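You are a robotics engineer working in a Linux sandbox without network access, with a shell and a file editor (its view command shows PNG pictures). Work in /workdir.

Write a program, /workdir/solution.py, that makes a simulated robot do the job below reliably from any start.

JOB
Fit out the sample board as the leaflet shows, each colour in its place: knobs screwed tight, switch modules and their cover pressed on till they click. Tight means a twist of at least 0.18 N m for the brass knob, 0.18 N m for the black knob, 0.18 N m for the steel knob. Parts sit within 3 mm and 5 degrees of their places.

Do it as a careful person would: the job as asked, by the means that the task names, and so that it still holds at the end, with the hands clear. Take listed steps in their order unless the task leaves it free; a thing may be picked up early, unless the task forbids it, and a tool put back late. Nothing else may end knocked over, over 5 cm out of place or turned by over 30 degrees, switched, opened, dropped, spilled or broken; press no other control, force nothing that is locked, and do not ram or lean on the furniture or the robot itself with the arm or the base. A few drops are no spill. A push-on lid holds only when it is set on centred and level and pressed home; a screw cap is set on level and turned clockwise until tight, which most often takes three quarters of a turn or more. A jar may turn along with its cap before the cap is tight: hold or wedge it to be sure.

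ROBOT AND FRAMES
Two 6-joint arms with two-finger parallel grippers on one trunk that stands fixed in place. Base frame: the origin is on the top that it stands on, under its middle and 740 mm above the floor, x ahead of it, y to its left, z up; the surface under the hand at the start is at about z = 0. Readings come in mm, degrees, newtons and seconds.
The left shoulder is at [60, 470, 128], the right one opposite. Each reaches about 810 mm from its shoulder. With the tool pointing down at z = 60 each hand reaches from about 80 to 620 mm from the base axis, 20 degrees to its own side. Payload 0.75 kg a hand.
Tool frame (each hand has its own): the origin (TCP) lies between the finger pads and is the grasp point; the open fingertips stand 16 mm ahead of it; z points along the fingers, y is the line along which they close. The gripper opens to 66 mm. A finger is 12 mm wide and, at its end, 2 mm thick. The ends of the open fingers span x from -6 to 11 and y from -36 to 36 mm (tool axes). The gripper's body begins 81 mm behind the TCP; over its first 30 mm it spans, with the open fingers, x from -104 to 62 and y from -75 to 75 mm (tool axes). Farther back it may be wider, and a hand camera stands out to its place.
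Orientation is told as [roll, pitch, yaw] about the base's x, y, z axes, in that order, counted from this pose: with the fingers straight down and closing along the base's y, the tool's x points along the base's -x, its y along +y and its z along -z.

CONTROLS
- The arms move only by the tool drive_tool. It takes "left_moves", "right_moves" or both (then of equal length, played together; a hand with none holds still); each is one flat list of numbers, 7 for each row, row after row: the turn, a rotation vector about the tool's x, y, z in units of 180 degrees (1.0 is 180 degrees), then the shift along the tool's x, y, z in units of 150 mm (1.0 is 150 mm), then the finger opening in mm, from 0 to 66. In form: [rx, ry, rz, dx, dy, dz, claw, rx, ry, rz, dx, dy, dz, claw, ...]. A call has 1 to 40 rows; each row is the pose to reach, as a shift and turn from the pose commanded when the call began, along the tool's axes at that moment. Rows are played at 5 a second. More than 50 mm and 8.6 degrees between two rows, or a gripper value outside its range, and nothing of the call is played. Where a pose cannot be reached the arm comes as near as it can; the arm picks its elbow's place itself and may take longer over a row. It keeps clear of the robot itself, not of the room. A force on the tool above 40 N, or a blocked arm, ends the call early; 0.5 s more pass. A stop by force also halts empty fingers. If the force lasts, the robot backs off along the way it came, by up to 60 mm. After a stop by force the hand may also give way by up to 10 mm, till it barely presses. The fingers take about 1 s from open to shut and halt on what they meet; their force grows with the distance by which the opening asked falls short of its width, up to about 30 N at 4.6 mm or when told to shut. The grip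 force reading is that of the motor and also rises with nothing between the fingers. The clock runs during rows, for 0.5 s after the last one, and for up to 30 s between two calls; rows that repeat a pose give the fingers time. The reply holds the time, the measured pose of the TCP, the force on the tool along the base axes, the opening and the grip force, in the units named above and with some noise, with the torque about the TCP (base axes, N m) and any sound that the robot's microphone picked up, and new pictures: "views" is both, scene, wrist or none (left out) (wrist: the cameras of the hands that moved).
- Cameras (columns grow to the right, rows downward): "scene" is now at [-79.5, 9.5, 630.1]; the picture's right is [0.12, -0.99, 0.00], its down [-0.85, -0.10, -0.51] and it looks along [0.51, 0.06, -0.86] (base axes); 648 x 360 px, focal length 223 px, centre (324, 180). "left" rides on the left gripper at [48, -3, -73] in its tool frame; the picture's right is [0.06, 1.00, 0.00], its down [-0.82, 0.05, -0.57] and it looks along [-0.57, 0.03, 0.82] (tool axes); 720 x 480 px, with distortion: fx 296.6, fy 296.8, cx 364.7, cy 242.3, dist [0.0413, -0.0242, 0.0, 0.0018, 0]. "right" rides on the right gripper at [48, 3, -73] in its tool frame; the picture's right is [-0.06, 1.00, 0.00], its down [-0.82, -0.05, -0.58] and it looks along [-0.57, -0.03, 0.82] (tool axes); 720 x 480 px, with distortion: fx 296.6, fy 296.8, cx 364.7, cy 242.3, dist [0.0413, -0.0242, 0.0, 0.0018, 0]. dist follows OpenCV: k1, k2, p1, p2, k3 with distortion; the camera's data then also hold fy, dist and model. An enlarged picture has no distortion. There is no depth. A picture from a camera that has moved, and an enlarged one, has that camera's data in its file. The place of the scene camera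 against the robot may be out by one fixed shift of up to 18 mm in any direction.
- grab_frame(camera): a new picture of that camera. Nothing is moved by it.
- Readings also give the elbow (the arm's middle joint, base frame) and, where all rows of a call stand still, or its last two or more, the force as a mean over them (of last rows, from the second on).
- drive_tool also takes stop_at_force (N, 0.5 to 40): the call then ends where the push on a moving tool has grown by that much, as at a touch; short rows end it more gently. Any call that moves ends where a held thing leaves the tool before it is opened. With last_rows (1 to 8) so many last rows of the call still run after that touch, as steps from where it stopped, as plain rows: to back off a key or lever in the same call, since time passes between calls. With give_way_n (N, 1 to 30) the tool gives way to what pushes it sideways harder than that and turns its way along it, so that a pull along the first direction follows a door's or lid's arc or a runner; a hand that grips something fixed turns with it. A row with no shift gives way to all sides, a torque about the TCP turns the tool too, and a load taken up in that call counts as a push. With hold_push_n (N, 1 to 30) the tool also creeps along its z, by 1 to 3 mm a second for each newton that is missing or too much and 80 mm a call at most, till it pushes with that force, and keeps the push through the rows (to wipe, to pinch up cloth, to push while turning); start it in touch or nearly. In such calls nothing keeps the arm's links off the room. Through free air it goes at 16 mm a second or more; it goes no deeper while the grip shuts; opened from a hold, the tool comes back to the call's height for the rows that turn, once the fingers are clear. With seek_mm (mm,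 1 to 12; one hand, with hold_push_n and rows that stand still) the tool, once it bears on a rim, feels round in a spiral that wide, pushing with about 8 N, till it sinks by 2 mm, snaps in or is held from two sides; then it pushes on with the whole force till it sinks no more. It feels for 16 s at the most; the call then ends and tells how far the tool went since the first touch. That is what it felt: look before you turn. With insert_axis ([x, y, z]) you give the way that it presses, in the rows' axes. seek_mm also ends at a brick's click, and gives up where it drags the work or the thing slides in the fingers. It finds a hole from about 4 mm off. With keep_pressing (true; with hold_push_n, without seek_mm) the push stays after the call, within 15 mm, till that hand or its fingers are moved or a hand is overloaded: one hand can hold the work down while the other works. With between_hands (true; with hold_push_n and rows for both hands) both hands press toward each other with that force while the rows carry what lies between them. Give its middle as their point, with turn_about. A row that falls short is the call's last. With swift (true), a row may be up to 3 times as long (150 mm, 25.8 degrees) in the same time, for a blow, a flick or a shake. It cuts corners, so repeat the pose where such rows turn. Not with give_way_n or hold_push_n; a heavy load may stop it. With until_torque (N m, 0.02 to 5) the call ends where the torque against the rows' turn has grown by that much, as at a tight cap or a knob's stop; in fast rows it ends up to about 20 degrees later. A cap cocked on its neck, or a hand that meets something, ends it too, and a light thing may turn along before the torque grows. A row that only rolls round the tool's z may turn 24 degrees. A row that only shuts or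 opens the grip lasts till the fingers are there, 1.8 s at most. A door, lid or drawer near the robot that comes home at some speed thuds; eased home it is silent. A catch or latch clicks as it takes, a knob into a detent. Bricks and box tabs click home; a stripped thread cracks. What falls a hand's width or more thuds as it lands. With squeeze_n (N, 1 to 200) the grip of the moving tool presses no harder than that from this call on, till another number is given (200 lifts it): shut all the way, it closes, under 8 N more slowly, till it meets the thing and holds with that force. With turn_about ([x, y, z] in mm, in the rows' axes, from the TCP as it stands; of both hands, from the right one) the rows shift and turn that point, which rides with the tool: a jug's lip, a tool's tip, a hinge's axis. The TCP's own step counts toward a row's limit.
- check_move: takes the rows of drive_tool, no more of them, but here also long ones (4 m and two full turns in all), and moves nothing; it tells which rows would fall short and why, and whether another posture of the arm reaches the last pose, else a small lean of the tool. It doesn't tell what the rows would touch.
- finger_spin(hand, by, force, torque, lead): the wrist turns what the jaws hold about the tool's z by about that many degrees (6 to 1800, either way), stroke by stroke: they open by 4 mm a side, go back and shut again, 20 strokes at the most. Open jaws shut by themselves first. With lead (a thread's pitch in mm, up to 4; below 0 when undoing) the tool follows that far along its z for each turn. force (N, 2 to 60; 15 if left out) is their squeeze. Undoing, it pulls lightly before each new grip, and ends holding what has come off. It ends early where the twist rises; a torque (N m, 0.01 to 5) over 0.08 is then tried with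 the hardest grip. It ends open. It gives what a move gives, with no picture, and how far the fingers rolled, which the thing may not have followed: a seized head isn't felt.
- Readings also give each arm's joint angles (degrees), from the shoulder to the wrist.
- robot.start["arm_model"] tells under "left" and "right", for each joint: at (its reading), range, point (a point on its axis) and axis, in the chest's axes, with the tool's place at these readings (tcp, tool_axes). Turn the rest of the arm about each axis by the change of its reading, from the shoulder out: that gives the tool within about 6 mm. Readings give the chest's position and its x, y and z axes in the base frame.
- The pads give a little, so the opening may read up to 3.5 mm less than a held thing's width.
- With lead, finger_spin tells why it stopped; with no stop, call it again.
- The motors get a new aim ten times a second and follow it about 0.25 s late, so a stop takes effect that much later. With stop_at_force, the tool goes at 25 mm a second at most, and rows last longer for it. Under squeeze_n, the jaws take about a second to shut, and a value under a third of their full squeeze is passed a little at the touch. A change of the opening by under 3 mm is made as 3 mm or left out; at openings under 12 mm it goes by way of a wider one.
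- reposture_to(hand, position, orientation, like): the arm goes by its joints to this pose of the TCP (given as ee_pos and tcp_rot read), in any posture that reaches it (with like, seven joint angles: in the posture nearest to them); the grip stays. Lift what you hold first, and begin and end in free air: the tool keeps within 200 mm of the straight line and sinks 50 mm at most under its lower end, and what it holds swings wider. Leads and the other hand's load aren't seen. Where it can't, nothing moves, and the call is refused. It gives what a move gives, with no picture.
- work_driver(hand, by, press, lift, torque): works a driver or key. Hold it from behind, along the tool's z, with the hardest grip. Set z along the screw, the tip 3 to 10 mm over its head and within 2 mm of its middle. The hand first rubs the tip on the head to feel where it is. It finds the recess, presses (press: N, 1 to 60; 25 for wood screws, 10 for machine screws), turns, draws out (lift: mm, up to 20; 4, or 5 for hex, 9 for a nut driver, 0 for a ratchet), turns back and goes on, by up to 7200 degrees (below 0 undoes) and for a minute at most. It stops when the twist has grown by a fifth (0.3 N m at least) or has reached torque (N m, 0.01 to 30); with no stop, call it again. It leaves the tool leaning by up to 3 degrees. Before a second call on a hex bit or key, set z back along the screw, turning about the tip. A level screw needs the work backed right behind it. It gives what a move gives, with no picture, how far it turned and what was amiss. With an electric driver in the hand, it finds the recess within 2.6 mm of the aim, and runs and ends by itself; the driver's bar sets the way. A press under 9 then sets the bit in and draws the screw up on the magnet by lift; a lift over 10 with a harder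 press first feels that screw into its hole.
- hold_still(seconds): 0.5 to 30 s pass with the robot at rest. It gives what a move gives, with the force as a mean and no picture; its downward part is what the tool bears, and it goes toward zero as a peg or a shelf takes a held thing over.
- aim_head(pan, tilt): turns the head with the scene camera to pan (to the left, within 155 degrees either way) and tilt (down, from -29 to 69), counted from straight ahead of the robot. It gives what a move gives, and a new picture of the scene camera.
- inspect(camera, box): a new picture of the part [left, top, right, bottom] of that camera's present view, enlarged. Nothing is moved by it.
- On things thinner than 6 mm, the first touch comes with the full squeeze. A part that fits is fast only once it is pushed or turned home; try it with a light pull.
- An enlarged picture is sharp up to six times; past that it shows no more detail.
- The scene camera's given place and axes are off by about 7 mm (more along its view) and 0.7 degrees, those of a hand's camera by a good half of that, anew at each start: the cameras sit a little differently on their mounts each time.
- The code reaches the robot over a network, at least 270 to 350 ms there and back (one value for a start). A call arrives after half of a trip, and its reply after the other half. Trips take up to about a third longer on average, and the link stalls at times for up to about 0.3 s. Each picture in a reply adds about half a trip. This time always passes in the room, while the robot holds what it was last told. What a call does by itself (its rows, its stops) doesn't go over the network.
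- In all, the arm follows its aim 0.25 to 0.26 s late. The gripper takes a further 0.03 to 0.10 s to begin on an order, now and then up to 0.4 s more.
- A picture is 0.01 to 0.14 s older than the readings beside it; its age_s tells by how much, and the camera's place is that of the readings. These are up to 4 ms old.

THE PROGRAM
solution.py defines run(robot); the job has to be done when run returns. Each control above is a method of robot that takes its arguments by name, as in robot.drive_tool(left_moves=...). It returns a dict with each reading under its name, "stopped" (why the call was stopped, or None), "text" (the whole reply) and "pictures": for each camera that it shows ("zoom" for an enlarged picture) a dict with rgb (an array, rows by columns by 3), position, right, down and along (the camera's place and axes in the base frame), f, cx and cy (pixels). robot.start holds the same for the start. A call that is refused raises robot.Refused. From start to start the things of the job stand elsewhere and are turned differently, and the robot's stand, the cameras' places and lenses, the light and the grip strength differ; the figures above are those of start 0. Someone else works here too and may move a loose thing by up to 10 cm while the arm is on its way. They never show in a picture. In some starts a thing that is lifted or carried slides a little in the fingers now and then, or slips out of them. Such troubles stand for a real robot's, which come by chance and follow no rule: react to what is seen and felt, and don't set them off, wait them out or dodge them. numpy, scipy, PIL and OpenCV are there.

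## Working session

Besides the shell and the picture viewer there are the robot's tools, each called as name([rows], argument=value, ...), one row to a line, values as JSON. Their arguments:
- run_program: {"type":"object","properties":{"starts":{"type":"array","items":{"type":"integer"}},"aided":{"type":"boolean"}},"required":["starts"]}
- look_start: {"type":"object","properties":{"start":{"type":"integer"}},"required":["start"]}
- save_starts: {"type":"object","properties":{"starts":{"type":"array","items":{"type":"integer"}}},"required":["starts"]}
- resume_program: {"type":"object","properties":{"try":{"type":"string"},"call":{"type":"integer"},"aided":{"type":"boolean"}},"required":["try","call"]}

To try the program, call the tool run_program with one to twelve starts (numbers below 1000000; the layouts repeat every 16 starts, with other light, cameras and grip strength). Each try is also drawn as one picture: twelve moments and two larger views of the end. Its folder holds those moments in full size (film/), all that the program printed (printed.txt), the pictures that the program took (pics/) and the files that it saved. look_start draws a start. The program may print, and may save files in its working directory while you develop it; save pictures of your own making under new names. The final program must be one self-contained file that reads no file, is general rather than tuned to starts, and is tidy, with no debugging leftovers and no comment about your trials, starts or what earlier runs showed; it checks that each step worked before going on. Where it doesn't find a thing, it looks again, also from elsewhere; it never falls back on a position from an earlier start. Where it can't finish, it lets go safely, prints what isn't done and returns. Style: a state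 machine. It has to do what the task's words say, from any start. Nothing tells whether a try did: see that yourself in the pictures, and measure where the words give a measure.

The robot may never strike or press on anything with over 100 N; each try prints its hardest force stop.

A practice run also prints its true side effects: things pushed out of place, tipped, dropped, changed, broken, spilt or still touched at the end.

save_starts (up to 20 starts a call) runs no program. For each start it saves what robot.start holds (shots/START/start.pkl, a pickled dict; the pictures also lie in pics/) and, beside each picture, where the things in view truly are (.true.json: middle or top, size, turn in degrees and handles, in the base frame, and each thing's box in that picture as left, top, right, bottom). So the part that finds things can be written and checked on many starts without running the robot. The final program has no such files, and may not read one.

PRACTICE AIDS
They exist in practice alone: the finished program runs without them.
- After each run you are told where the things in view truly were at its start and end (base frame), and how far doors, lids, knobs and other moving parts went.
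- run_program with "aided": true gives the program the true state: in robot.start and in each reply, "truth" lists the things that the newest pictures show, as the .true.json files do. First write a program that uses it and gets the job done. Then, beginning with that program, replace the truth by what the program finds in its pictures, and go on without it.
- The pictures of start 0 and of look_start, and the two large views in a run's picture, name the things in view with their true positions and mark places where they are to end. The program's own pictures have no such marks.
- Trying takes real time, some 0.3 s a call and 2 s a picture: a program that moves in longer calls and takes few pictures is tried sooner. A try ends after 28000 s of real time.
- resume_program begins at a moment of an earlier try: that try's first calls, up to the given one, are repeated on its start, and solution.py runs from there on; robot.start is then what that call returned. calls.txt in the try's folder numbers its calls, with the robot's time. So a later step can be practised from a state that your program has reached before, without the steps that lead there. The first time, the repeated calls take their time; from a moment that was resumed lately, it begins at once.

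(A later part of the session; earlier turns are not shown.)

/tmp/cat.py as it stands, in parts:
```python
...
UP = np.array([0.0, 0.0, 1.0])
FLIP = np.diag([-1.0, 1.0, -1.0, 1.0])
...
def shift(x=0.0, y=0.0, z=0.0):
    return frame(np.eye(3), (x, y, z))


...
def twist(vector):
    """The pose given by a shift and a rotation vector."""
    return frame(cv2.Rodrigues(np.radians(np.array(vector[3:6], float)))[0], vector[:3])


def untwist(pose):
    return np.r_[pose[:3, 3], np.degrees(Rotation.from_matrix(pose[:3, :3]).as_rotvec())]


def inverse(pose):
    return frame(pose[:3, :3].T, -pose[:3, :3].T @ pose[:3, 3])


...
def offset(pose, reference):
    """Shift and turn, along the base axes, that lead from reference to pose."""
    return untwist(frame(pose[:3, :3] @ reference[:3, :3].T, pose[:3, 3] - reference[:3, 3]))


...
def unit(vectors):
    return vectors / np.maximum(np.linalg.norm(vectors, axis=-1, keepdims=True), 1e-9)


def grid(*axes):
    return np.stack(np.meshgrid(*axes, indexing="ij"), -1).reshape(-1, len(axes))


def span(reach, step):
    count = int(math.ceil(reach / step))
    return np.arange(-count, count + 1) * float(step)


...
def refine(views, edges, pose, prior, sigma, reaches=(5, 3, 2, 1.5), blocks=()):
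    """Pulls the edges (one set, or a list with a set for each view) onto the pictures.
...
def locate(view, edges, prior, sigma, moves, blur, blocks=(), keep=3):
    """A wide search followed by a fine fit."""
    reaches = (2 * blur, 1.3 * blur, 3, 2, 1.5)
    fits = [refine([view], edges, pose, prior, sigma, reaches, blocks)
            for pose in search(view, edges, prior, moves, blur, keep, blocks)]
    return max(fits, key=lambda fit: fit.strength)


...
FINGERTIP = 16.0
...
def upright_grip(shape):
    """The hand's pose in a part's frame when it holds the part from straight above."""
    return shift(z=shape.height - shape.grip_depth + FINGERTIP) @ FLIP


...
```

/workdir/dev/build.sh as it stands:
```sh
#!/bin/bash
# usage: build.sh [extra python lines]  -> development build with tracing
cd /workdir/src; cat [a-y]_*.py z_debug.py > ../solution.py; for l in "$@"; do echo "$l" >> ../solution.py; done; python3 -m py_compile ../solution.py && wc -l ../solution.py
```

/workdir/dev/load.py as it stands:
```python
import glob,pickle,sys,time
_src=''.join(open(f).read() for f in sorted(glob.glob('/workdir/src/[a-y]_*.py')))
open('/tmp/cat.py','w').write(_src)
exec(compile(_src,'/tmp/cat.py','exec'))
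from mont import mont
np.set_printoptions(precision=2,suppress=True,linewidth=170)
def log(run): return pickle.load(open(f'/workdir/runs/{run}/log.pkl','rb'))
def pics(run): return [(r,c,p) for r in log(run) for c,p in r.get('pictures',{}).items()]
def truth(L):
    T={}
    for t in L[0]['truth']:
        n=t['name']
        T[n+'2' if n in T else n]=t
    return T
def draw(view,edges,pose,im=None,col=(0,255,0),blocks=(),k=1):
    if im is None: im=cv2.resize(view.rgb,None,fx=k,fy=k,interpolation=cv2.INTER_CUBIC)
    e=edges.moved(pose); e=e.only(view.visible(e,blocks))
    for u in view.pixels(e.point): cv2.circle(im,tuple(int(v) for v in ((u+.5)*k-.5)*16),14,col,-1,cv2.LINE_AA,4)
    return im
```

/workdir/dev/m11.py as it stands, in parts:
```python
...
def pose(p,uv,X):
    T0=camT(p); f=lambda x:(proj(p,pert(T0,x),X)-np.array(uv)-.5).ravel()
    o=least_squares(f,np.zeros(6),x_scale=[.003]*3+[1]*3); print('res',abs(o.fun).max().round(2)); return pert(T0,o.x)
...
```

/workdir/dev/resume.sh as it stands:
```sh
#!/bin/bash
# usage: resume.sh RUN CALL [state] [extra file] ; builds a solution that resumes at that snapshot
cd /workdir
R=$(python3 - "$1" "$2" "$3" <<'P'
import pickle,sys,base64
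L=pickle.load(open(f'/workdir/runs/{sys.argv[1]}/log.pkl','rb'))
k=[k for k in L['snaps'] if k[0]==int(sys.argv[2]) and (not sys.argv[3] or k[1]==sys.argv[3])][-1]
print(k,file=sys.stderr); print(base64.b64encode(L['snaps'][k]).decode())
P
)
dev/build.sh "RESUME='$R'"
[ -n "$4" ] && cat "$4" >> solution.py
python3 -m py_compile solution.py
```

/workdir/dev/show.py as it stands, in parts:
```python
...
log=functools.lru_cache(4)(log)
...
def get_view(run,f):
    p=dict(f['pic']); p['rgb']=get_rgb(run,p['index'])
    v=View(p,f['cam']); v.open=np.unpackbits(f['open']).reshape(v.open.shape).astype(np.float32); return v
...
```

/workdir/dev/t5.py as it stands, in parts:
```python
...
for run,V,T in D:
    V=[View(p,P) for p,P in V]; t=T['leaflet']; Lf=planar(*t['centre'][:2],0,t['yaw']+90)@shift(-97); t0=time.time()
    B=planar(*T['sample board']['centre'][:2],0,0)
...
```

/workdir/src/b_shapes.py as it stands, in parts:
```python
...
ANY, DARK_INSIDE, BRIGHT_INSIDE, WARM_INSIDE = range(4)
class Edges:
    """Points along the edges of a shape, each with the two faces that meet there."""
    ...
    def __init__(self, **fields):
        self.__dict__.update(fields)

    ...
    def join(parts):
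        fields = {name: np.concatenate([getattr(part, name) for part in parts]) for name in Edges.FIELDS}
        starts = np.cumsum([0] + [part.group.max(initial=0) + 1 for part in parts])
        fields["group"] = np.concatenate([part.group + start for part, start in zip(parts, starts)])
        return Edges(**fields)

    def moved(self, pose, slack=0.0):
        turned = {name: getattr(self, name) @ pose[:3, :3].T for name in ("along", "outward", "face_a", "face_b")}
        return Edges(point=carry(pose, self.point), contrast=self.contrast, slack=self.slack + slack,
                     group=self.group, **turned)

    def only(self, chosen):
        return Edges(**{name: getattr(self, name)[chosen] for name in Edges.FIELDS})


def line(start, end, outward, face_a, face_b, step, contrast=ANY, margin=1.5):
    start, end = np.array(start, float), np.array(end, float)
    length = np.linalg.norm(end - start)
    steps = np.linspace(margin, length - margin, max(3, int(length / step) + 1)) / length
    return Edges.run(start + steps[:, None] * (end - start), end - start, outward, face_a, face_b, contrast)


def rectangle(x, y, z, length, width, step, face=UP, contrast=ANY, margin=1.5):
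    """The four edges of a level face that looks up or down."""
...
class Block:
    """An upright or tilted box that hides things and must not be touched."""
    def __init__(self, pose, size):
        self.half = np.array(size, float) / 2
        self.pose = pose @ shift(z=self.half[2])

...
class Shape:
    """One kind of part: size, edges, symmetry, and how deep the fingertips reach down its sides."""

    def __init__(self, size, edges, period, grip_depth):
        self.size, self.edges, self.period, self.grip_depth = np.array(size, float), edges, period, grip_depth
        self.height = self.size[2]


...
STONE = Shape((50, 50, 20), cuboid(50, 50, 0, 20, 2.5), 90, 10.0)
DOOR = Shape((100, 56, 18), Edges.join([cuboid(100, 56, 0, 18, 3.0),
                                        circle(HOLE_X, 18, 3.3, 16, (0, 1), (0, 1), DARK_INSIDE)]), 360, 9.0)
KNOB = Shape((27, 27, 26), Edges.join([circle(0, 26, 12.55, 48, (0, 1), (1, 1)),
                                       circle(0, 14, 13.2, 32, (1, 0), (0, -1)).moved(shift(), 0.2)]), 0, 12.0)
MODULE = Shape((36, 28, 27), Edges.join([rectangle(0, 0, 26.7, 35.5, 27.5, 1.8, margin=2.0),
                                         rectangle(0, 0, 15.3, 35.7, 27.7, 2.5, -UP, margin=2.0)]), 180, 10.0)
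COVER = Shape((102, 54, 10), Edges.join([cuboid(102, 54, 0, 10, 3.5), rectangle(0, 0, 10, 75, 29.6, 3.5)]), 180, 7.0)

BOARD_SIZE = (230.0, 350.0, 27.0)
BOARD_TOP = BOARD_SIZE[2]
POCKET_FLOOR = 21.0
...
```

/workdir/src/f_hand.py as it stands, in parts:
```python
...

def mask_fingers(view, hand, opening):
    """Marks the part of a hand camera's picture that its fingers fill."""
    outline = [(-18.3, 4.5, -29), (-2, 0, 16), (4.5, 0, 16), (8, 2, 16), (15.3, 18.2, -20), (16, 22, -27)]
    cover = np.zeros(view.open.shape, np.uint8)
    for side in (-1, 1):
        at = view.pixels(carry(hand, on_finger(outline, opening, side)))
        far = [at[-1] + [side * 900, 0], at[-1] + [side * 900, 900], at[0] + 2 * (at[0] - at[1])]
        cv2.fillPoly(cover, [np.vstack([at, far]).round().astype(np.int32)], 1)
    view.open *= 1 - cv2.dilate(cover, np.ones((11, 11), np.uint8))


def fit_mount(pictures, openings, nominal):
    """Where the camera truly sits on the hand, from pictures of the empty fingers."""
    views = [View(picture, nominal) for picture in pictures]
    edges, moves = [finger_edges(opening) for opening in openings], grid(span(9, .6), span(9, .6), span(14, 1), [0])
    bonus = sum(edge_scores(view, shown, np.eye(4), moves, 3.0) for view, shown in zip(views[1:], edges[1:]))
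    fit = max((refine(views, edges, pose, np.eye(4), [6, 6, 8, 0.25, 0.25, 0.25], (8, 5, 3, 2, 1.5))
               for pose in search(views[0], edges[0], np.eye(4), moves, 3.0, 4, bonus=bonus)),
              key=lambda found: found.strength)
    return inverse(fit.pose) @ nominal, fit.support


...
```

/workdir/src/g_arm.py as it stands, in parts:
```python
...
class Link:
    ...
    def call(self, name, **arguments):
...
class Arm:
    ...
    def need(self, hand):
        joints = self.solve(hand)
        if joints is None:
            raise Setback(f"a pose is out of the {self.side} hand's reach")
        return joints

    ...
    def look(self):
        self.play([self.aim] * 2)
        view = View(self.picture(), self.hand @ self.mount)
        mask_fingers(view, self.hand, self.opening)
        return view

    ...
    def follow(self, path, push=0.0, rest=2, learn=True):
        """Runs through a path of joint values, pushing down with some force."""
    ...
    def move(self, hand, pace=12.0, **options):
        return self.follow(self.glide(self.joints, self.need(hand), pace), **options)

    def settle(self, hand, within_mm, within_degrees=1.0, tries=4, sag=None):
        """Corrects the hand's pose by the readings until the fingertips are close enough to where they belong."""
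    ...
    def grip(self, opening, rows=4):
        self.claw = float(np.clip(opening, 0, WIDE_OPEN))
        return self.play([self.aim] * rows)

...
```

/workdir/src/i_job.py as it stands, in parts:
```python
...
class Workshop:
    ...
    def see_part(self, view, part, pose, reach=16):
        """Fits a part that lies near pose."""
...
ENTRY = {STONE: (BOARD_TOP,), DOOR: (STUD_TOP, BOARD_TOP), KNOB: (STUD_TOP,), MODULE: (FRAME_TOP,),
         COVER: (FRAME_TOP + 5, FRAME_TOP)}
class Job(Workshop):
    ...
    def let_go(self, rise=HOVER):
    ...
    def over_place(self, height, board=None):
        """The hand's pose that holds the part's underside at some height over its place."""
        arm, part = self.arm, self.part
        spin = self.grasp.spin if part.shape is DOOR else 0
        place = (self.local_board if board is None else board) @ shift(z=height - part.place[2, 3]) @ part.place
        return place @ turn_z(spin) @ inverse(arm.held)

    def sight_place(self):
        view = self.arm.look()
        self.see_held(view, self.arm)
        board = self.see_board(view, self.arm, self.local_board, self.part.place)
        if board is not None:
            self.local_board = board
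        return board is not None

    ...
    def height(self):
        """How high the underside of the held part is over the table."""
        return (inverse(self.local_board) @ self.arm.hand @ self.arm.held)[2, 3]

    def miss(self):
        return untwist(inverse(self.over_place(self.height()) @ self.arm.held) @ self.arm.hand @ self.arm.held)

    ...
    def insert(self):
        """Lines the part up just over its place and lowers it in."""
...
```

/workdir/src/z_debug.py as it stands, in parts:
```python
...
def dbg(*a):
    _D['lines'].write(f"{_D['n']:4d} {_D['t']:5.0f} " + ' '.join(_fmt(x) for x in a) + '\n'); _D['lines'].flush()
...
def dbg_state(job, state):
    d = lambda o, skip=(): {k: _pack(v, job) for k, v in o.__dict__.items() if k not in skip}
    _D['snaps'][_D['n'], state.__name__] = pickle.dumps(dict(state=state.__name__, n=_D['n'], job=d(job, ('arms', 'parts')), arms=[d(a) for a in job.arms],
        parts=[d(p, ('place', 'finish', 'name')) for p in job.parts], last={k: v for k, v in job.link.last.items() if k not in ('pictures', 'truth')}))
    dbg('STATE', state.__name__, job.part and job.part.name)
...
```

```bash
cd /workdir; grep -v -e travel -e STATE runs/016_start1/trace.txt | sed -n '18,120p' | grep -v '^ *File\|^    ' | sed "s/'foot_top_z'//; s/'centre'//" | cut -c1-170
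```

```text
 342   622 down 45 44.60 [-1.64 1.10 0.11 0.15] [-1.6, 0.3, 8.7] [0.04, 0.09, -0.07] j6 -45.71 -0.58 25.50
 343   624 down 43 44.72 [-0.60 -0.21 -0.11 0.05] [-5.0, 4.2, 2.7] [-0.21, -0.09, -0.06] j6 -46.17 -0.12 25.50
 344   626 down 41 44.68 [-0.49 -0.11 -0.28 -0.17] [-1.2, -1.0, 12.3] [0.1, 0.13, 0.05] j6 -45.87 0.17 25.50
 345   626       truth {: [380.0, 161.0, 57.0], 'yaw': -35.0, 'tilt': 0, : [44.0, 69.0]}
 346   628 push 44.71 [-0.60 -0.16 0.01 0.05] [-3.3, 1.6, 4.5] [-0.19, -0.1, 0.02] j6 -45.84 0.15 25.50
 347   628       truth {: [380.0, 161.0, 57.0], 'yaw': -35.0, 'tilt': 0, : [44.0, 69.0]}
 348   630 turn 44.40 [-0.40 0.73 -0.33 0.34] [-2.0, 2.7, 4.1] [-0.15, 0.21, 0.03] j6 13.57 0.74 25.50
 349   632 turn 44.12 [0.15 1.00 -0.53 0.56] [-0.5, 0.6, 6.2] [0.06, 0.24, 0.03] j6 73.74 0.56 25.50
 350   633 turn 44.11 [0.90 -0.04 -0.95 0.76] [-0.5, 0.7, 3.3] [-0.01, 0.14, 0.04] j6 133.56 0.74 25.50
 351   634 turn 44.01 [0.92 -0.31 0.89 -0.58] [-1.1, -0.6, 5.0] [0.07, 0.17, 0.05] j6 149.37 0.63 25.50
 352   634       truth {: [380.0, 161.0, 56.0], 'yaw': 129.0, 'tilt': 0, : [43.0, 69.0]}
 355   643 regrip 40.38 [-0.31 1.36 1.41 -0.52] [-2.0, 0.4, 0.4] [-0.09, -0.06, -0.04] j6 -149.69 -0.31 25.90
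 356   644 turn 40.34 [0.62 0.87 0.76 -0.18] [0.7, -1.4, 0.3] [0.04, -0.18, 0.04] j6 -90.66 0.66 25.90
 357   646 turn 40.15 [0.77 -0.31 0.13 0.22] [0.0, -1.5, 0.0] [0.25, -0.1, 0.07] j6 -30.64 0.64 25.90
 358   648 turn 39.87 [-0.04 -0.75 -0.18 0.51] [-0.6, -1.4, -0.2] [-0.07, -0.2, 0.03] j6 29.27 0.73 25.90
 359   649 turn 39.61 [-0.66 -0.34 -0.89 1.17] [-2.4, 0.8, 1.9] [-0.11, -0.23, 0.05] j6 89.39 0.61 25.90
 360   651 turn 39.48 [-0.87 0.72 1.70 -1.37] [-1.4, 0.8, 2.0] [0.04, -0.02, 0.06] j6 149.34 0.66 25.50
 361   651       truth {: [380.0, 161.0, 55.0], 'yaw': -169.0, 'tilt': 0, : [43.0, 68.0]}
 364   660 regrip 39.31 [-0.04 0.84 1.27 -0.69] [-1.9, 0.1, -0.9] [-0.05, -0.01, -0.05] j6 -149.84 -0.16 25.90
 365   662 turn 39.02 [0.27 0.71 0.86 -0.15] [-1.1, 0.7, 0.1] [-0.06, -0.2, 0.06] j6 -90.41 0.41 25.90
 366   663 turn 38.83 [0.22 0.16 0.23 0.31] [1.7, -3.2, 0.1] [0.23, -0.08, 0.08] j6 -30.66 0.66 25.90
 367   665 turn 38.84 [0.17 -0.13 -0.34 0.63] [0.4, -2.3, -0.1] [0.03, -0.26, 0.06] j6 29.49 0.51 25.90
 368   666 turn 38.71 [-0.59 0.15 -1.02 1.11] [-1.7, 0.1, 0.7] [-0.22, -0.24, 0.07] j6 89.25 0.75 25.90
 369   668 turn 38.58 [-0.68 0.69 1.70 -1.25] [-1.1, 0.6, 1.0] [0.03, -0.08, 0.05] j6 149.71 0.29 25.90
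 370   668       truth {: [380.0, 161.0, 55.0], 'yaw': -109.0, 'tilt': 0, : [42.0, 68.0]}
 373   676 regrip 38.10 [0.01 0.60 1.25 -0.54] [-0.3, -1.2, 2.4] [0.03, 0.03, -0.05] j6 -149.64 -0.36 25.50
 374   678 turn 38.02 [0.36 0.34 0.71 -0.08] [0.7, -2.4, 0.4] [-0.12, -0.29, 0.04] j6 -90.72 0.72 25.50
 375   680 turn 37.93 [0.31 0.05 0.23 0.31] [1.4, -2.9, -0.9] [0.1, -0.15, 0.05] j6 -30.75 0.75 25.50
 376   681 turn 37.92 [-0.06 0.01 -0.30 0.71] [0.0, -1.7, 0.5] [-0.09, -0.3, 0.08] j6 29.15 0.85 25.50
 377   683 turn 37.80 [-0.40 0.26 -1.01 1.12] [0.0, 0.0, -0.1] [-0.08, -0.19, 0.0] j6 89.47 0.53 25.50
 378   685 turn 37.69 [-0.34 0.57 1.56 -1.23] [0.9, -1.7, 0.0] [0.05, -0.12, 0.01] j6 149.60 0.40 25.50
 379   685       truth {: [380.0, 161.0, 54.0], 'yaw': -49.0, 'tilt': 0, : [41.0, 67.0]}
 382   693 regrip 37.67 [-0.24 1.37 1.41 -0.53] [-1.2, 1.1, 0.6] [-0.02, -0.06, -0.04] j6 -149.38 -0.62 25.50
 383   695 turn 37.53 [0.90 0.88 0.76 -0.18] [1.9, -2.3, 0.0] [0.02, -0.17, 0.04] j6 -90.52 0.52 25.50
 384   697 turn 37.35 [0.74 -0.41 0.13 0.22] [2.6, -4.6, -0.6] [0.13, -0.04, 0.07] j6 -30.54 0.54 25.50
 385   698 turn 37.26 [0.20 -0.99 -0.32 0.48] [0.4, -2.9, -0.5] [0.02, -0.28, 0.06] j6 29.40 0.60 25.50
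 386   700 turn 37.10 [-1.02 -0.46 -1.01 1.12] [-1.5, -2.1, 0.0] [-0.23, -0.33, 0.06] j6 89.45 0.55 25.50
 387   702 turn 37.05 [-1.04 0.64 1.85 -1.37] [-0.3, -0.7, -0.1] [0.0, -0.06, 0.1] j6 149.37 0.63 25.50
 388   702       truth {: [380.0, 161.0, 53.0], 'yaw': 13.0, 'tilt': 0, : [41.0, 66.0]}
 391   710 regrip 37.45 [-0.39 1.16 1.48 -0.43] [0.4, -1.7, -0.2] [0.07, 0.06, -0.03] j6 -149.44 -0.56 25.90
 392   712 turn 37.40 [0.73 0.79 0.81 -0.04] [0.6, -1.7, -0.3] [0.18, 0.17, 0.05] j6 -90.65 0.65 25.90
 393   713 turn 37.35 [0.84 -0.20 0.12 0.22] [2.4, -3.8, 0.5] [0.19, -0.13, 0.06] j6 -30.70 0.70 25.90
 394   715 turn 37.05 [-0.02 -0.85 -0.27 0.57] [0.2, -3.3, 0.2] [-0.04, -0.35, 0.03] j6 29.35 0.65 25.90
 395   716 turn 36.88 [-1.06 -0.32 -1.06 1.24] [-1.0, -0.6, -0.9] [-0.15, -0.24, 0.04] j6 89.56 0.44 25.90
 396   718 turn 37.05 [-1.14 0.67 1.84 -1.50] [-1.3, -0.4, 0.5] [0.14, -0.11, 0.04] j6 149.20 0.80 25.90
 397   718       truth {: [380.0, 161.0, 53.0], 'yaw': 74.0, 'tilt': 0, : [40.0, 66.0]}
 400   727 regrip 37.25 [-0.48 1.55 1.60 -0.65] [0.5, -0.9, 1.8] [0.01, 0.28, -0.04] j6 -149.67 -0.33 25.50
 401   729 turn 37.19 [1.03 1.37 0.94 -0.09] [2.8, -3.3, -0.3] [0.18, 0.06, 0.07] j6 -90.66 0.66 25.50
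 402   730 turn 37.06 [1.29 -0.19 0.20 0.12] [3.7, -5.6, 0.9] [0.13, -0.11, 0.08] j6 -30.87 0.87 25.50
 403   732 turn 36.83 [0.06 -1.10 -0.20 0.66] [1.0, -2.5, 0.7] [0.01, -0.32, 0.06] j6 29.47 0.53 25.50
 404   734 turn 36.86 [-1.30 -0.49 -1.13 1.34] [-1.8, -0.2, 0.9] [-0.14, -0.17, 0.05] j6 89.33 0.67 25.50
 405   735 turn 36.63 [-1.37 1.07 1.96 -1.80] [-0.5, 1.1, 1.3] [0.1, -0.1, 0.07] j6 149.13 0.87 25.50
 406   735       truth {: [380.0, 161.0, 52.0], 'yaw': 135.0, 'tilt': 0, : [39.0, 65.0]}
 409   744 regrip 37.10 [-0.57 2.30 1.95 -0.74] [-2.8, 2.1, 0.4] [-0.06, -0.02, -0.02] j6 -149.77 -0.23 25.50
 410   745 turn 36.97 [1.19 1.72 1.04 -0.05] [-0.5, -2.3, 0.9] [0.19, 0.07, 0.06] j6 -90.52 0.52 25.50
 411   747 turn 36.53 [1.84 -0.29 0.13 0.22] [3.5, -6.1, 0.4] [0.1, -0.06, 0.05] j6 -30.53 0.53 25.50
 412   749 turn 36.61 [0.01 -0.91 -0.33 0.70] [1.2, -2.3, 0.4] [-0.05, -0.07, 0.33] j6 28.80 1.20 25.50
 413   750 turn 36.77 [1.50 2.69 -0.87 1.58] [1.7, -0.8, -0.6] [0.05, 0.0, 0.33] j6 88.64 1.36 25.50
 414   752    >> drive_tool stopped in row 4 (left hand): the held thing left the tool; the commanded pose is now the measured one stopped in row 4 (left hand): the held 
 414   752 Traceback (most recent call last):
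<run_path>.Setback: the left arm was stopped: stopped in row 4 (left hand): the held thing left the tool; the commanded pose is now the measured one
```

```bash
cd /workdir; cat > dev/x3.py <<'E'
def tru(job, name):
    r = job.link.call('grab_frame', camera=job.arm.side)
    for t in r.get('truth', []):
        if name in t['name'] and abs(t['centre'][0] - 400) < 40: dbg('      truth', t['centre'], t['yaw'], t['tilt'], t['foot_top_z'])
def EXPERIMENT(job):
  for p in job.parts[7:10]: p.done = True
  for k in range(3):
    state = job.choose
    while state != job.insert:
        dbg_state(job, state); state = state()
    dbg_state(job, state)
    arm, part = job.arm, job.part
    rd = lambda: (job.height(), job.miss(), arm.link.last[arm.side + '_contact_force'], arm.opening)
    rim = ENTRY[part.shape][0] + (7 if part.shape is COVER else 0)
    arm.move(job.over_place(rim + 5), 6); job.sight_place()
    arm.settle(job.over_place(rim + 2.5), 0.45, 0.6, 6, sag=1.2)
    for h in np.arange(rim - 1, part.place[2, 3] - 1, -3):
        arm.move(job.over_place(max(h, job.height() - 5)), 2.0, learn=False)
        dbg('down', h, *rd())
    tru(job, 'switch')
    for push in (3, 6, 10):
        arm.follow([arm.need(job.over_place(job.height()))] * 3, push=push)
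        dbg('push', push, *rd())
    tru(job, 'switch')
    job.let_go(30)
    part.placed = part.done = True
    v = arm.look(); job.see_part(v, part, job.local_board @ part.place @ shift(z=2), 6)
    arm.grip(40 if part.shape is COVER else 0, 6)
    top = job.local_board @ part.place @ shift(z=part.shape.height + FINGERTIP) @ FLIP
    arm.move(shift(z=10) @ top); arm.settle(shift(z=8) @ top, 1.0, 1.5, sag=2)
    arm.move(shift(z=2) @ top, 2, learn=False)
    for push in (3, 6, 10, 14, 18, 22, 26):
        r = arm.follow([arm.need(shift(z=(inverse(top) @ arm.hand)[2, 3] * -1) @ top)] * 3, push=push)
        dbg('press', push, offset(arm.hand, top), r[arm.side + '_contact_force'], [k for k in r if not k.startswith(('left', 'right'))] if push == 3 else '')
        if 'click' in r['text']: break
    arm.move(shift(z=30) @ top, learn=False)
    tru(job, 'switch')
    v = arm.look(); job.see_part(v, part, job.local_board @ part.place, 6)
E
dev/resume.sh 012_start1 318 choose dev/x3.py
```

```text
1691 ../solution.py(318, 'choose')
```

resume_program(try="012_start1", call=318, aided=true)

```text
start 1: the program ran to its end; ended at 851 s after 162 calls; force stops 0; side effects: none; picture: runs/017_start1/film.png
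truly, at the start (base frame, mm): marble sample middle [397.0, -199.0, 10.0], turned -50.0 degrees; granite sample middle [148.0, -32.0, 10.0], turned 162.0 degrees; limestone sample middle [209.0, -205.0, 10.0], turned -153.0 degrees; terrazzo sample middle [425.0, -354.0, 10.0], turned -59.0 degrees; blue door sample middle [345.0, 407.0, 9.0], turned 38.0 degrees; white door sample middle [103.0, 68.0, 9.0], turned 3.0 degrees; green door sample middle [307.0, 291.0, 9.0], turned -109.0 degrees; brass knob middle [562.0, 418.0, 13.0], turned -32.0 degrees; black knob middle [412.0, 247.0, 13.0], turned 76.0 degrees; steel knob middle [166.0, 295.0, 13.0], turned -97.0 degrees; switch module middle [473.0, -219.0, 14.0], turned 143.0 degrees; switch module middle [321.0, -235.0, 14.0], turned -145.0 degrees; switch cover middle [261.0, -350.0, 5.0], turned 169.0 degrees; sample board middle [360.0, 35.0, 23.0], turned -90.0 degrees; leaflet middle [604.0, 56.0, 133.0], turned -92.0 degrees
truly, at the end (base frame, mm): marble sample middle [295.0, 159.0, 31.0], turned -89.0 degrees; granite sample middle [296.0, 74.0, 31.0], turned -179.0 degrees; limestone sample middle [297.0, -12.0, 31.0], turned -179.0 degrees; terrazzo sample middle [299.0, -96.0, 31.0], turned -89.0 degrees; blue door sample middle [401.0, 161.0, 30.0], turned -89.0 degrees; white door sample middle [402.0, 76.0, 30.0], turned -89.0 degrees; green door sample middle [403.0, -9.0, 30.0], turned -89.0 degrees; brass knob middle [562.0, 418.0, 13.0], turned -32.0 degrees; black knob middle [412.0, 247.0, 13.0], turned 76.0 degrees; steel knob middle [166.0, 295.0, 13.0], turned -97.0 degrees; switch module middle [385.0, -95.0, 40.0], turned -89.0 degrees; switch module middle [424.0, -94.0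, 32.0], turned -89.0 degrees; switch cover middle [402.0, -95.0, 39.0], turned 92.0 degrees; sample board middle [363.0, 35.0, 23.0], turned -89.0 degrees; leaflet middle [604.0, 56.0, 133.0], turned -92.0 degrees
```

```bash
cd /workdir; grep -v -e travel -e STATE -e settle runs/017_start1/trace.txt | cut -c1-170
```

```text
 319   576 CHOOSE far switch module right 0.93 180 (0 0) 44.00 False
 322   581   see far switch module [-0.27 -0.12 1.62 0.06 0.23 -0.04] 1.00 0.93 84
 327   591   grip 26.90 28.00
 330   594   held [0.25 0.05 -1.46 -0.11 -0.53 -0.16] change [0.52 0.05 -0.93 -0.11 -0.56 -0.16] 1.00 0.80 54
 333   600   held [-0.12 -0.02 -1.24 -0.05 0.24 -0.30] change [-0.37 -0.07 0.22 0.06 0.77 -0.14] 0.96 0.79 52
 333   600   board ([0.38 0.36 0.22 0.01 0.03 0.04] 0.95 218 [0.07 0.05 0.17 0.08 0.16 0.07])
 336   604   held [-0.04 -0.05 -1.22 -0.21 -0.01 -0.22] change [0.08 -0.03 0.03 -0.16 -0.26 0.08] 0.93 0.78 50
 336   604   board ([-0.30 0.05 0.30 0.03 0.02 -0.05] 0.92 162 [0.06 0.05 0.11 0.07 0.12 0.07])
 340   612 down 32.00 31.49 [-0.17 -0.12 -0.00 0.10 -0.09 -0.14] [1.1, 0.8, -0.1] 26.90
 341   614 down 29.00 30.01 [0.31 0.05 -0.00 -0.10 0.11 -0.25] [-3.7, -2.4, 1.2] 26.90
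 342   616 down 26.00 25.41 [-0.05 -0.20 -0.00 -0.20 0.21 -0.25] [1.3, 0.8, 0.3] 26.90
 343   618 down 23.00 23.07 [-0.20 -0.50 -0.00 0.11 -0.19 0.07] [3.1, 1.7, 0.1] 26.90
 344   620 down 20.00 20.10 [-0.18 -0.35 -0.00 -0.29 0.11 0.06] [-1.4, -2.7, -1.1] 26.90
 345   620       truth [418.0, -95.0, 34.0] -90.00 1 [20.0, 47.0]
 346   622 push 3 19.38 [-0.02 -0.52 -0.00 -0.09 0.02 0.17] [2.3, 4.5, 0.6] 26.90
 347   624 push 6 19.27 [0.04 -0.46 -0.00 0.01 -0.08 0.17] [1.8, 3.8, 4.0] 26.90
 348   626 push 10 18.99 [0.01 -0.42 -0.00 -0.09 0.12 0.17] [-2.5, -2.4, 11.2] 26.90
 349   626       truth [419.0, -95.0, 33.0] -90.00 1 [19.0, 46.0]
 355   634   see far switch module [0.11 -0.02 -0.15 -0.02 0.01 0.19] 1.00 0.93 84
 359   643 press 3 [-0.77 -0.07 1.65 -0.18 0.22 0.27] [3.5, 1.8, 0.8] ['stopped', 'text', 'time_s', 'chest position', 'chest axes', 'head pan, tilt', 'truth', 'pictures']
 360   645 press 6 [-1.08 -0.75 0.84 -0.08 0.23 0.27] [1.9, 1.9, 1.9] 
 361   646 press 10 [-1.08 -0.55 0.54 -0.08 0.22 0.17] [-4.0, -3.2, 12.6] 
 362   648 press 14 [-0.98 -0.46 0.35 -0.18 0.32 0.17] [-6.1, -3.3, 18.2] 
 363   650 press 18 [-0.98 -0.56 0.45 -0.18 0.32 0.17] [0.1, 0.8, 15.0] 
 364   652 press 22 [-1.08 -0.65 0.35 -0.18 0.32 0.17] [-0.2, 1.0, 17.6] 
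 365   654    >> drive_tool None heard: snap
 365   654 press 26 [-1.48 -0.45 -0.65 -0.18 0.32 0.17] [1.0, 2.2, 21.1] 
 367   656       truth [419.0, -95.0, 32.0] -90.00 0 [18.0, 45.0]
 369   658   see far switch module [-2.93 -0.14 1.69 -0.02 -0.09 0.10] 0.81 0.78 50
 370   658 CHOOSE near switch module right 5.84 180 (0 0) 44.00 False
 373   665   see near switch module [0.72 -0.92 1.22 0.04 -0.03 0.14] 0.81 0.81 68
 376   672   grip 26.90 28.00
 379   675   held [1.70 0.25 0.10 -0.12 -10.63 0.38] change [1.93 0.25 0.44 -0.12 -10.54 0.38] 0.83 0.75 45
 382   684   held [-8.80 1.94 3.29 -1.56 -13.23 0.14] change [-9.72 1.75 5.08 -1.46 -2.60 -0.11] 0.64 0.64 32
 382   684   board ([0.49 0.08 0.17 0.11 -0.06 0.07] 0.93 184 [0.06 0.07 0.12 0.08 0.11 0.06])
 385   689   held [-10.99 2.06 -5.45 -1.73 -9.83 -0.61] change [-4.13 0.36 -8.00 -0.24 3.41 -0.68] 0.75 0.71 41
 385   689   board ([-0.51 -0.06 -0.02 -0.18 -0.09 0.09] 0.86 151 [0.11 0.06 0.14 0.08 0.11 0.07])
 392   702 down 32.00 35.08 [-4.37 3.96 -0.00 0.21 -0.02 0.71] [-9.7, 0.5, 6.9] 26.90
 393   705 down 29.00 33.68 [-4.57 3.97 -0.00 0.21 -0.02 0.72] [-9.5, -0.6, 10.6] 26.90
 394   707 down 26.00 33.58 [-4.47 4.17 -0.00 0.31 -0.01 0.60] [-10.1, 0.8, 14.4] 26.90
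 395   710 down 23.00 33.51 [-4.34 4.14 -0.00 0.41 -0.21 0.59] [-8.9, 1.1, 15.3] 26.90
 396   712 down 20.00 33.48 [-4.36 4.30 -0.00 0.21 -0.02 0.62] [-16.4, -5.6, 10.8] 26.90
 397   712       truth [391.0, -93.0, 49.0] -89.00 10 [32.0, 66.0]
 397   712       truth [423.0, -94.0, 32.0] -89.00 0 [18.0, 45.0]
 398   715 push 3 33.62 [-4.42 4.14 -0.00 0.00 0.38 0.64] [-8.1, 0.4, 5.0] 26.90
 399   716 push 6 33.69 [-4.35 4.15 -0.00 0.00 0.28 0.64] [-6.4, 4.1, 5.3] 26.90
 400   718 push 10 33.58 [-4.26 4.10 -0.00 0.30 -0.02 0.50] [-6.3, 5.7, 8.2] 26.90
 401   718       truth [391.0, -93.0, 49.0] -89.00 10 [32.0, 66.0]
 401   718       truth [424.0, -94.0, 32.0] -89.00 0 [18.0, 45.0]
 407   727   see near switch module [0.53 -0.34 6.38 0.01 -0.11 0.60] 0.68 0.68 49
 413   741 press 3 [-0.35 0.74 9.02 -0.62 -0.35 0.30] [-1.9, -1.8, 5.4] ['stopped', 'text', 'time_s', 'chest position', 'chest axes', 'head pan, tilt', 'truth', 'pictures
 414   742 press 6 [0.14 0.28 9.07 0.61 0.85 -0.27] [-2.8, 3.4, 3.8] 
 415   744 press 10 [-0.36 0.65 8.99 -0.22 -0.55 0.32] [-0.8, -1.5, 8.4] 
 416   746 press 14 [0.24 0.47 8.62 0.11 1.14 -0.78] [-9.3, -3.6, 21.3] 
 417   748 press 18 [-0.06 0.83 8.93 -0.62 -0.25 0.20] [-2.1, -1.3, 17.2] 
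 418   750 press 22 [-0.04 0.29 8.75 0.70 0.45 -0.16] [-3.0, 4.1, 20.8] 
 419   752 press 26 [-0.44 0.74 8.51 -0.52 -0.55 0.51] [-3.1, -2.3, 29.0] 
 421   754       truth [385.0, -95.0, 40.0] -89.00 26 [20.0, 60.0]
 421   754       truth [424.0, -94.0, 32.0] -89.00 0 [18.0, 45.0]
 423   756   see near switch module [0.21 0.03 6.61 -0.01 -0.03 -0.42] 0.53 0.53 41
 424   756 CHOOSE switch cover right 1.31 0 (0 0) 66.00 False
 427   763   see switch cover [-0.33 -0.22 0.09 -0.05 0.22 -0.06] 1.00 0.97 154
 434   777   grip 53.20 28.10
 437   780   held [0.27 -0.12 -0.05 0.17 -0.18 -0.25] change [0.27 -0.12 -0.50 0.17 -0.26 -0.25] 0.98 0.80 137
 440   787   held [0.12 -0.08 -0.24 0.32 -0.70 -0.13] change [-0.15 0.04 -0.18 0.15 -0.52 0.12] 0.77 0.70 106
 440   787   board ([-0.65 0.38 0.53 0.07 -0.06 0.35] 0.63 68 [0.48 0.23 0.47 0.15 0.18 0.21])
 443   791   held [0.09 -0.06 -0.05 0.27 -0.43 -0.17] change [-0.02 0.02 0.19 -0.05 0.28 -0.05] 0.84 0.79 116
 443   791   board ([-0.17 0.05 -0.45 -0.06 -0.03 0.23] 1.00 51 [0.57 0.25 0.50 0.16 0.19 0.21])
 448   800 down 44.00 43.80 [0.07 -1.31 -0.00 0.01 0.12 0.02] [0.7, 1.4, 0.5] 53.20
 449   801 down 41.00 39.92 [-2.08 -1.26 -0.00 -0.19 0.32 0.13] [-1.3, -1.4, 0.0] 53.20
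 450   803 down 38.00 39.18 [-0.18 0.49 -0.00 0.01 0.02 0.23] [-3.4, -3.0, -0.9] 53.20
 451   805 down 35.00 38.36 [0.39 0.57 -0.00 0.21 -0.18 0.23] [0.6, 2.1, 8.8] 53.20
 452   807 down 32.00 38.43 [0.46 0.64 -0.00 0.41 -0.38 0.04] [-1.2, -0.7, 11.8] 53.20
 453   810 down 29.00 38.03 [0.99 0.44 -0.00 0.41 -0.49 -0.16] [-3.0, -3.0, 2.8] 53.20
 454   810       truth [385.0, -95.0, 40.0] -89.00 26 [20.0, 60.0]
 454   810       truth [424.0, -94.0, 32.0] -89.00 0 [18.0, 45.0]
 454   810       truth [400.0, -94.0, 43.0] 90.00 1 [38.0, 49.0]
 455   812 push 3 38.60 [-0.26 -0.73 -0.00 -0.09 0.21 -0.27] [-3.1, -2.2, -0.5] 53.20
 456   814 push 6 36.58 [-0.42 -0.49 -0.00 0.01 0.11 -0.37] [2.0, 0.8, 4.7] 53.20
 457   816 push 10 32.89 [-0.13 -0.66 -0.00 -0.19 0.11 -0.17] [0.7, -0.8, 7.7] 53.20
 458   816       truth [385.0, -95.0, 40.0] -89.00 26 [20.0, 60.0]
 458   816       truth [424.0, -94.0, 32.0] -89.00 0 [18.0, 45.0]
 458   816       truth [399.0, -95.0, 39.0] 90.00 8 [27.0, 51.0]
 464   824   see switch cover [-7.67 -0.08 1.53 0.17 -0.13 1.15] 0.48 0.44 45
 470   836 press 3 [0.76 -0.85 7.10 -0.06 0.04 -0.09] [-2.0, -2.3, 3.3] ['stopped', 'text', 'time_s', 'chest position', 'chest axes', 'head pan, tilt', 'truth', 'pictures
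 471   838 press 6 [0.46 -0.95 6.70 -0.06 0.04 -0.09] [1.5, -0.6, 10.7] 
 472   840 press 10 [0.66 -0.76 6.72 -0.26 0.14 0.00] [-1.2, -3.4, 11.7] 
 473   842 press 14 [0.66 -0.85 6.59 0.04 -0.06 0.01] [2.1, 0.9, 13.1] 
 474   843 press 18 [0.86 -0.46 6.40 -0.06 0.14 0.01] [-1.2, -3.3, 19.2] 
 475   845 press 22 [0.96 -0.36 6.39 0.04 0.04 0.01] [1.8, 1.6, 17.2] 
 476   847 press 26 [0.66 -0.44 6.27 0.24 -0.06 0.12] [2.9, 2.8, 20.4] 
 478   849       truth [385.0, -95.0, 40.0] -89.00 26 [20.0, 60.0]
 478   849       truth [424.0, -94.0, 32.0] -89.00 0 [18.0, 45.0]
 478   849       truth [402.0, -95.0, 39.0] 92.00 8 [27.0, 51.0]
 480   851   see switch cover [2.22 -3.63 -4.04 -0.13 0.20 -1.39] 0.60 0.55 40
```

```bash
cd /workdir; python3 dev/show.py 017_start1 336 369 373 379 382 443
```

```text
(no output)
```

View /tmp/show.png

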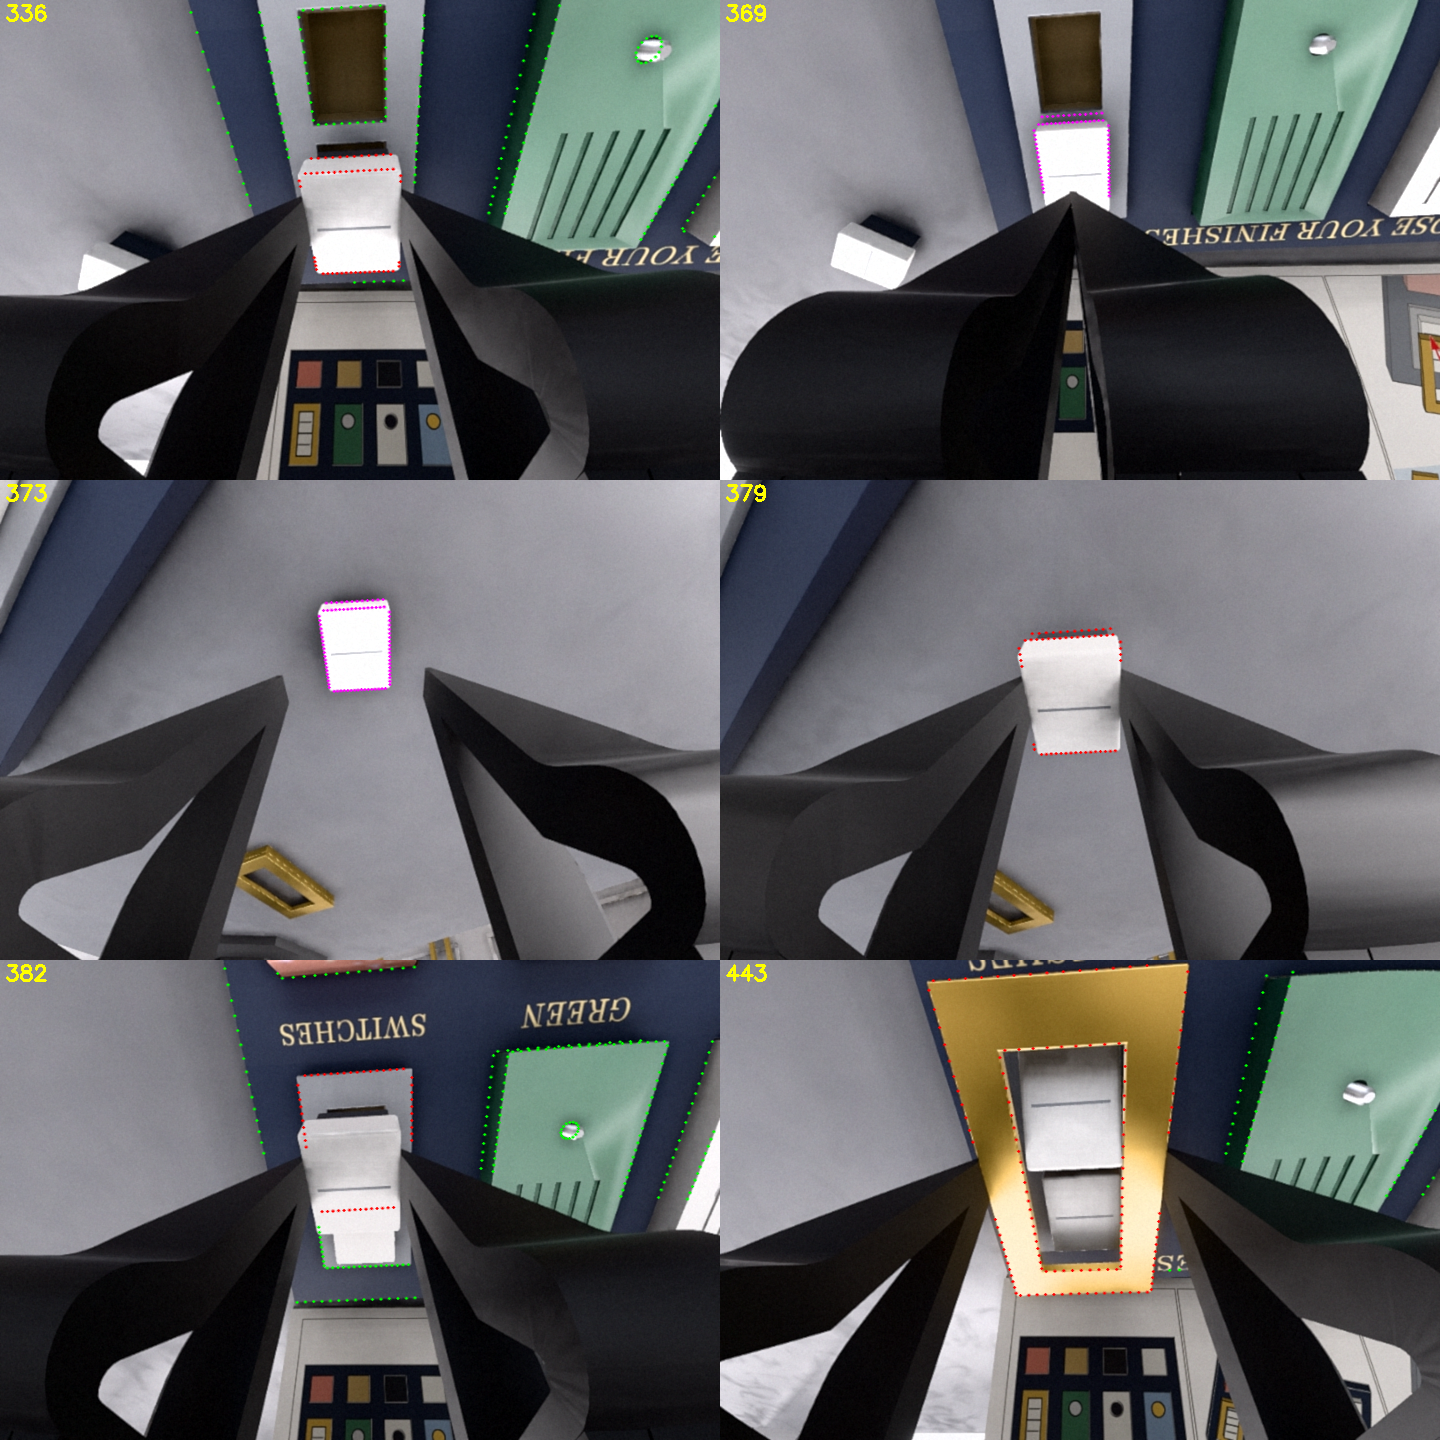

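```bash
cd /workdir; python3 - <<'E'
import pickle
L=pickle.load(open('runs/017_start1/log.pkl','rb'))
for c in L['calls']:
    if c['n']==365: print({k:v for k,v in c.items() if not k.startswith(('left','right')) and k not in('truth','args','text')})
s=open('src/b_shapes.py').read()
a=s.index("MODULE = Shape("); b=s.index("COVER = Shape(")
s=s[:a]+'''MODULE = Shape((36, 28, 27), Edges.join(
    [rectangle(0, 0, 26.7, 35.5, 27.5, 1.8, margin=2.0), rectangle(0, 0, 15.3, 35.7, 27.7, 1.8, -UP, BRIGHT_INSIDE, 2.0),
     rectangle(0, 0, 0, 30, 24, 2.5, -UP, DARK_INSIDE)]
    + [line((side * 0.55, -11, 27), (side * 0.55, 11, 27), (side, 0, 0), UP, UP, 1.5, DARK_INSIDE) for side in (-1, 1)]),
    180, 10.0, Block(shift(z=15.5), (35, 27, 11)))
'''+s[b:]
s=s.replace("""    def __init__(self, size, edges, period, grip_depth):
        self.size, self.edges, self.period, self.grip_depth = np.array(size, float), edges, period, grip_depth
""","""    def __init__(self, size, edges, period, grip_depth):
        self.size, self.edges, self.period, self.grip_depth = np.array(size, float), edges, period, grip_depth
""")
s=s.replace("180, 10.0, Block(shift(z=15.5), (35, 27, 11)))","180, 10.0)")
s=s.replace("rectangle(0, 0, 0, 30, 24, 2.5, -UP, DARK_INSIDE)]","rectangle(0, 0, 0, 30, 24, 2.5, -UP, DARK_INSIDE).peeping(0.24)]")
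s=s.replace("""    def only(self, chosen):""","""    def peeping(self, slope):
        \"\"\"The same edges under an overhang: they show only to a look that is flatter than slope.\"\"\"
        face = unit(self.outward - slope * UP)
        return Edges(**dict(self.__dict__, face_a=face, face_b=face))

    def only(self, chosen):""")
open('src/b_shapes.py','w').write(s)
s=open('src/f_hand.py').read()
a=s.index("def mask_fingers"); b=s.index("def fit_mount")
print(s[a:b])
s+='''PINCH = twist([0, 0, 0, 90, 0, 0])


def fit_held(view, shape, pose):
    """Fits a part between the fingers. It can only have slid along the pads and turned about the closing line."""
    pivot = shift(z=shape.height - shape.grip_depth + 3) @ PINCH
    edges, prior = shape.edges.moved(inverse(pivot)), pose @ pivot
    still = refine([view], edges, prior, prior, [0.6, 0.6, 0.3, 0.3, 0.3, 0.5], (3, 2, 1.5))
    sigma, turns = ([3, 3, 0.3, 0.3, 0.3, 2], [0]) if shape is KNOB else ([4, 4, 0.3, 0.3, 0.3, 5], span(12, 2))
    slid = locate(view, edges, prior, sigma, grid(span(9, 0.8), np.arange(-9, 4, 1.5), [0], turns), 2.0, keep=6)
    fit = slid if slid.strength > still.strength + 0.06 else still
    fit.pose = fit.pose @ inverse(pivot)
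    return fit


'''
open('src/f_hand.py','w').write(s)
E
cat > dev/h1.py <<'E'
import sys; sys.path.insert(0,'/workdir/dev')
from show import *
SH=lambda n: KNOB if 'knob' in n else MODULE if 'module' in n else COVER if 'cover' in n else DOOR if 'door' in n else STONE
rng=np.random.default_rng(0); ims=[]
for run in sys.argv[1:]:
  L=log(run); first={}
  for f in L['fits']:
    if f['tag']!='held': continue
    sh=SH(f['part']); v=get_view(run,f); v.open[4:-4,4:-4]=1
    c=[c for c in L['calls'] if c['n']==f['n']][0]; side='left' if abs(np.array(c['left_ee_pos'])-f['pose'][:3,3]).sum()<abs(np.array(c['right_ee_pos'])-f['pose'][:3,3]).sum() else 'right'
    hand=f['cam']@inverse(L['arms'][side=='right'][0]); P=f['pose']
    if run=='017_start1' and 379<=f['n']<=385: P=hand@inverse(upright_grip(sh))@shift(-.2,0,-.3)
    t=time.time(); base=fit_held(v,sh,P); t=time.time()-t; errs=[]
    for k in range(5):
        piv=shift(z=sh.height-sh.grip_depth+3); sl=twist([rng.normal()*2,0,-rng.uniform(1,6),0,rng.normal()*(0 if sh is KNOB else 4),0])
        r=fit_held(v,sh,base.pose@piv@inverse(sl)@inverse(piv)); errs.append(np.abs(untwist(inverse(base.pose)@r.pose)[[0,2,4]]))
    print(run,f['n'],f['part'][:12],untwist(upright_grip(sh)@inverse(hand)@base.pose),'%.2f %.2f'%(base.support,base.strength),'err',np.max(errs,0),'%.2fs'%t)
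E
python3 dev/h1.py 017_start1 016_start1 012_start1
```

```text
{'stopped': None, 'time_s': 653.8, 'chest position': [0.0, 0.0, 128.1], 'chest axes': [[1.0, 0.0, 0.0003], [0.0, 1.0, -0.0001], [-0.0003, 0.0001, 1.0]], 'head pan, tilt': [0.0, 57.9], 'heard': 'snap', 'call': 'drive_tool', 'n': 365, 'pics': []}
def mask_fingers(view, hand, opening):
    """Marks the part of a hand camera's picture that its fingers fill."""
    outline = [(-18.3, 4.5, -29), (-2, 0, 16), (4.5, 0, 16), (8, 2, 16), (15.3, 18.2, -20), (16, 22, -27)]
    cover = np.zeros(view.open.shape, np.uint8)
    for side in (-1, 1):
        at = view.pixels(carry(hand, on_finger(outline, opening, side)))
        far = [at[-1] + [side * 900, 0], at[-1] + [side * 900, 900], at[0] + 2 * (at[0] - at[1])]
        cv2.fillPoly(cover, [np.vstack([at, far]).round().astype(np.int32)], 1)
    view.open *= 1 - cv2.dilate(cover, np.ones((11, 11), np.uint8))


Traceback (most recent call last):
  File "/workdir/dev/h1.py", line 10, in <module>
    c=[c for c in L['calls'] if c['n']==f['n']][0]; side='left' if abs(np.array(c['left_ee_pos'])-f['pose'][:3,3]).sum()<abs(np.array(c['right_ee_pos'])-f['pose'][:3,3]).sum() else 'right'
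                                                                                ~^^^^^^^^^^^^^^^
KeyError: 'left_ee_pos'
```

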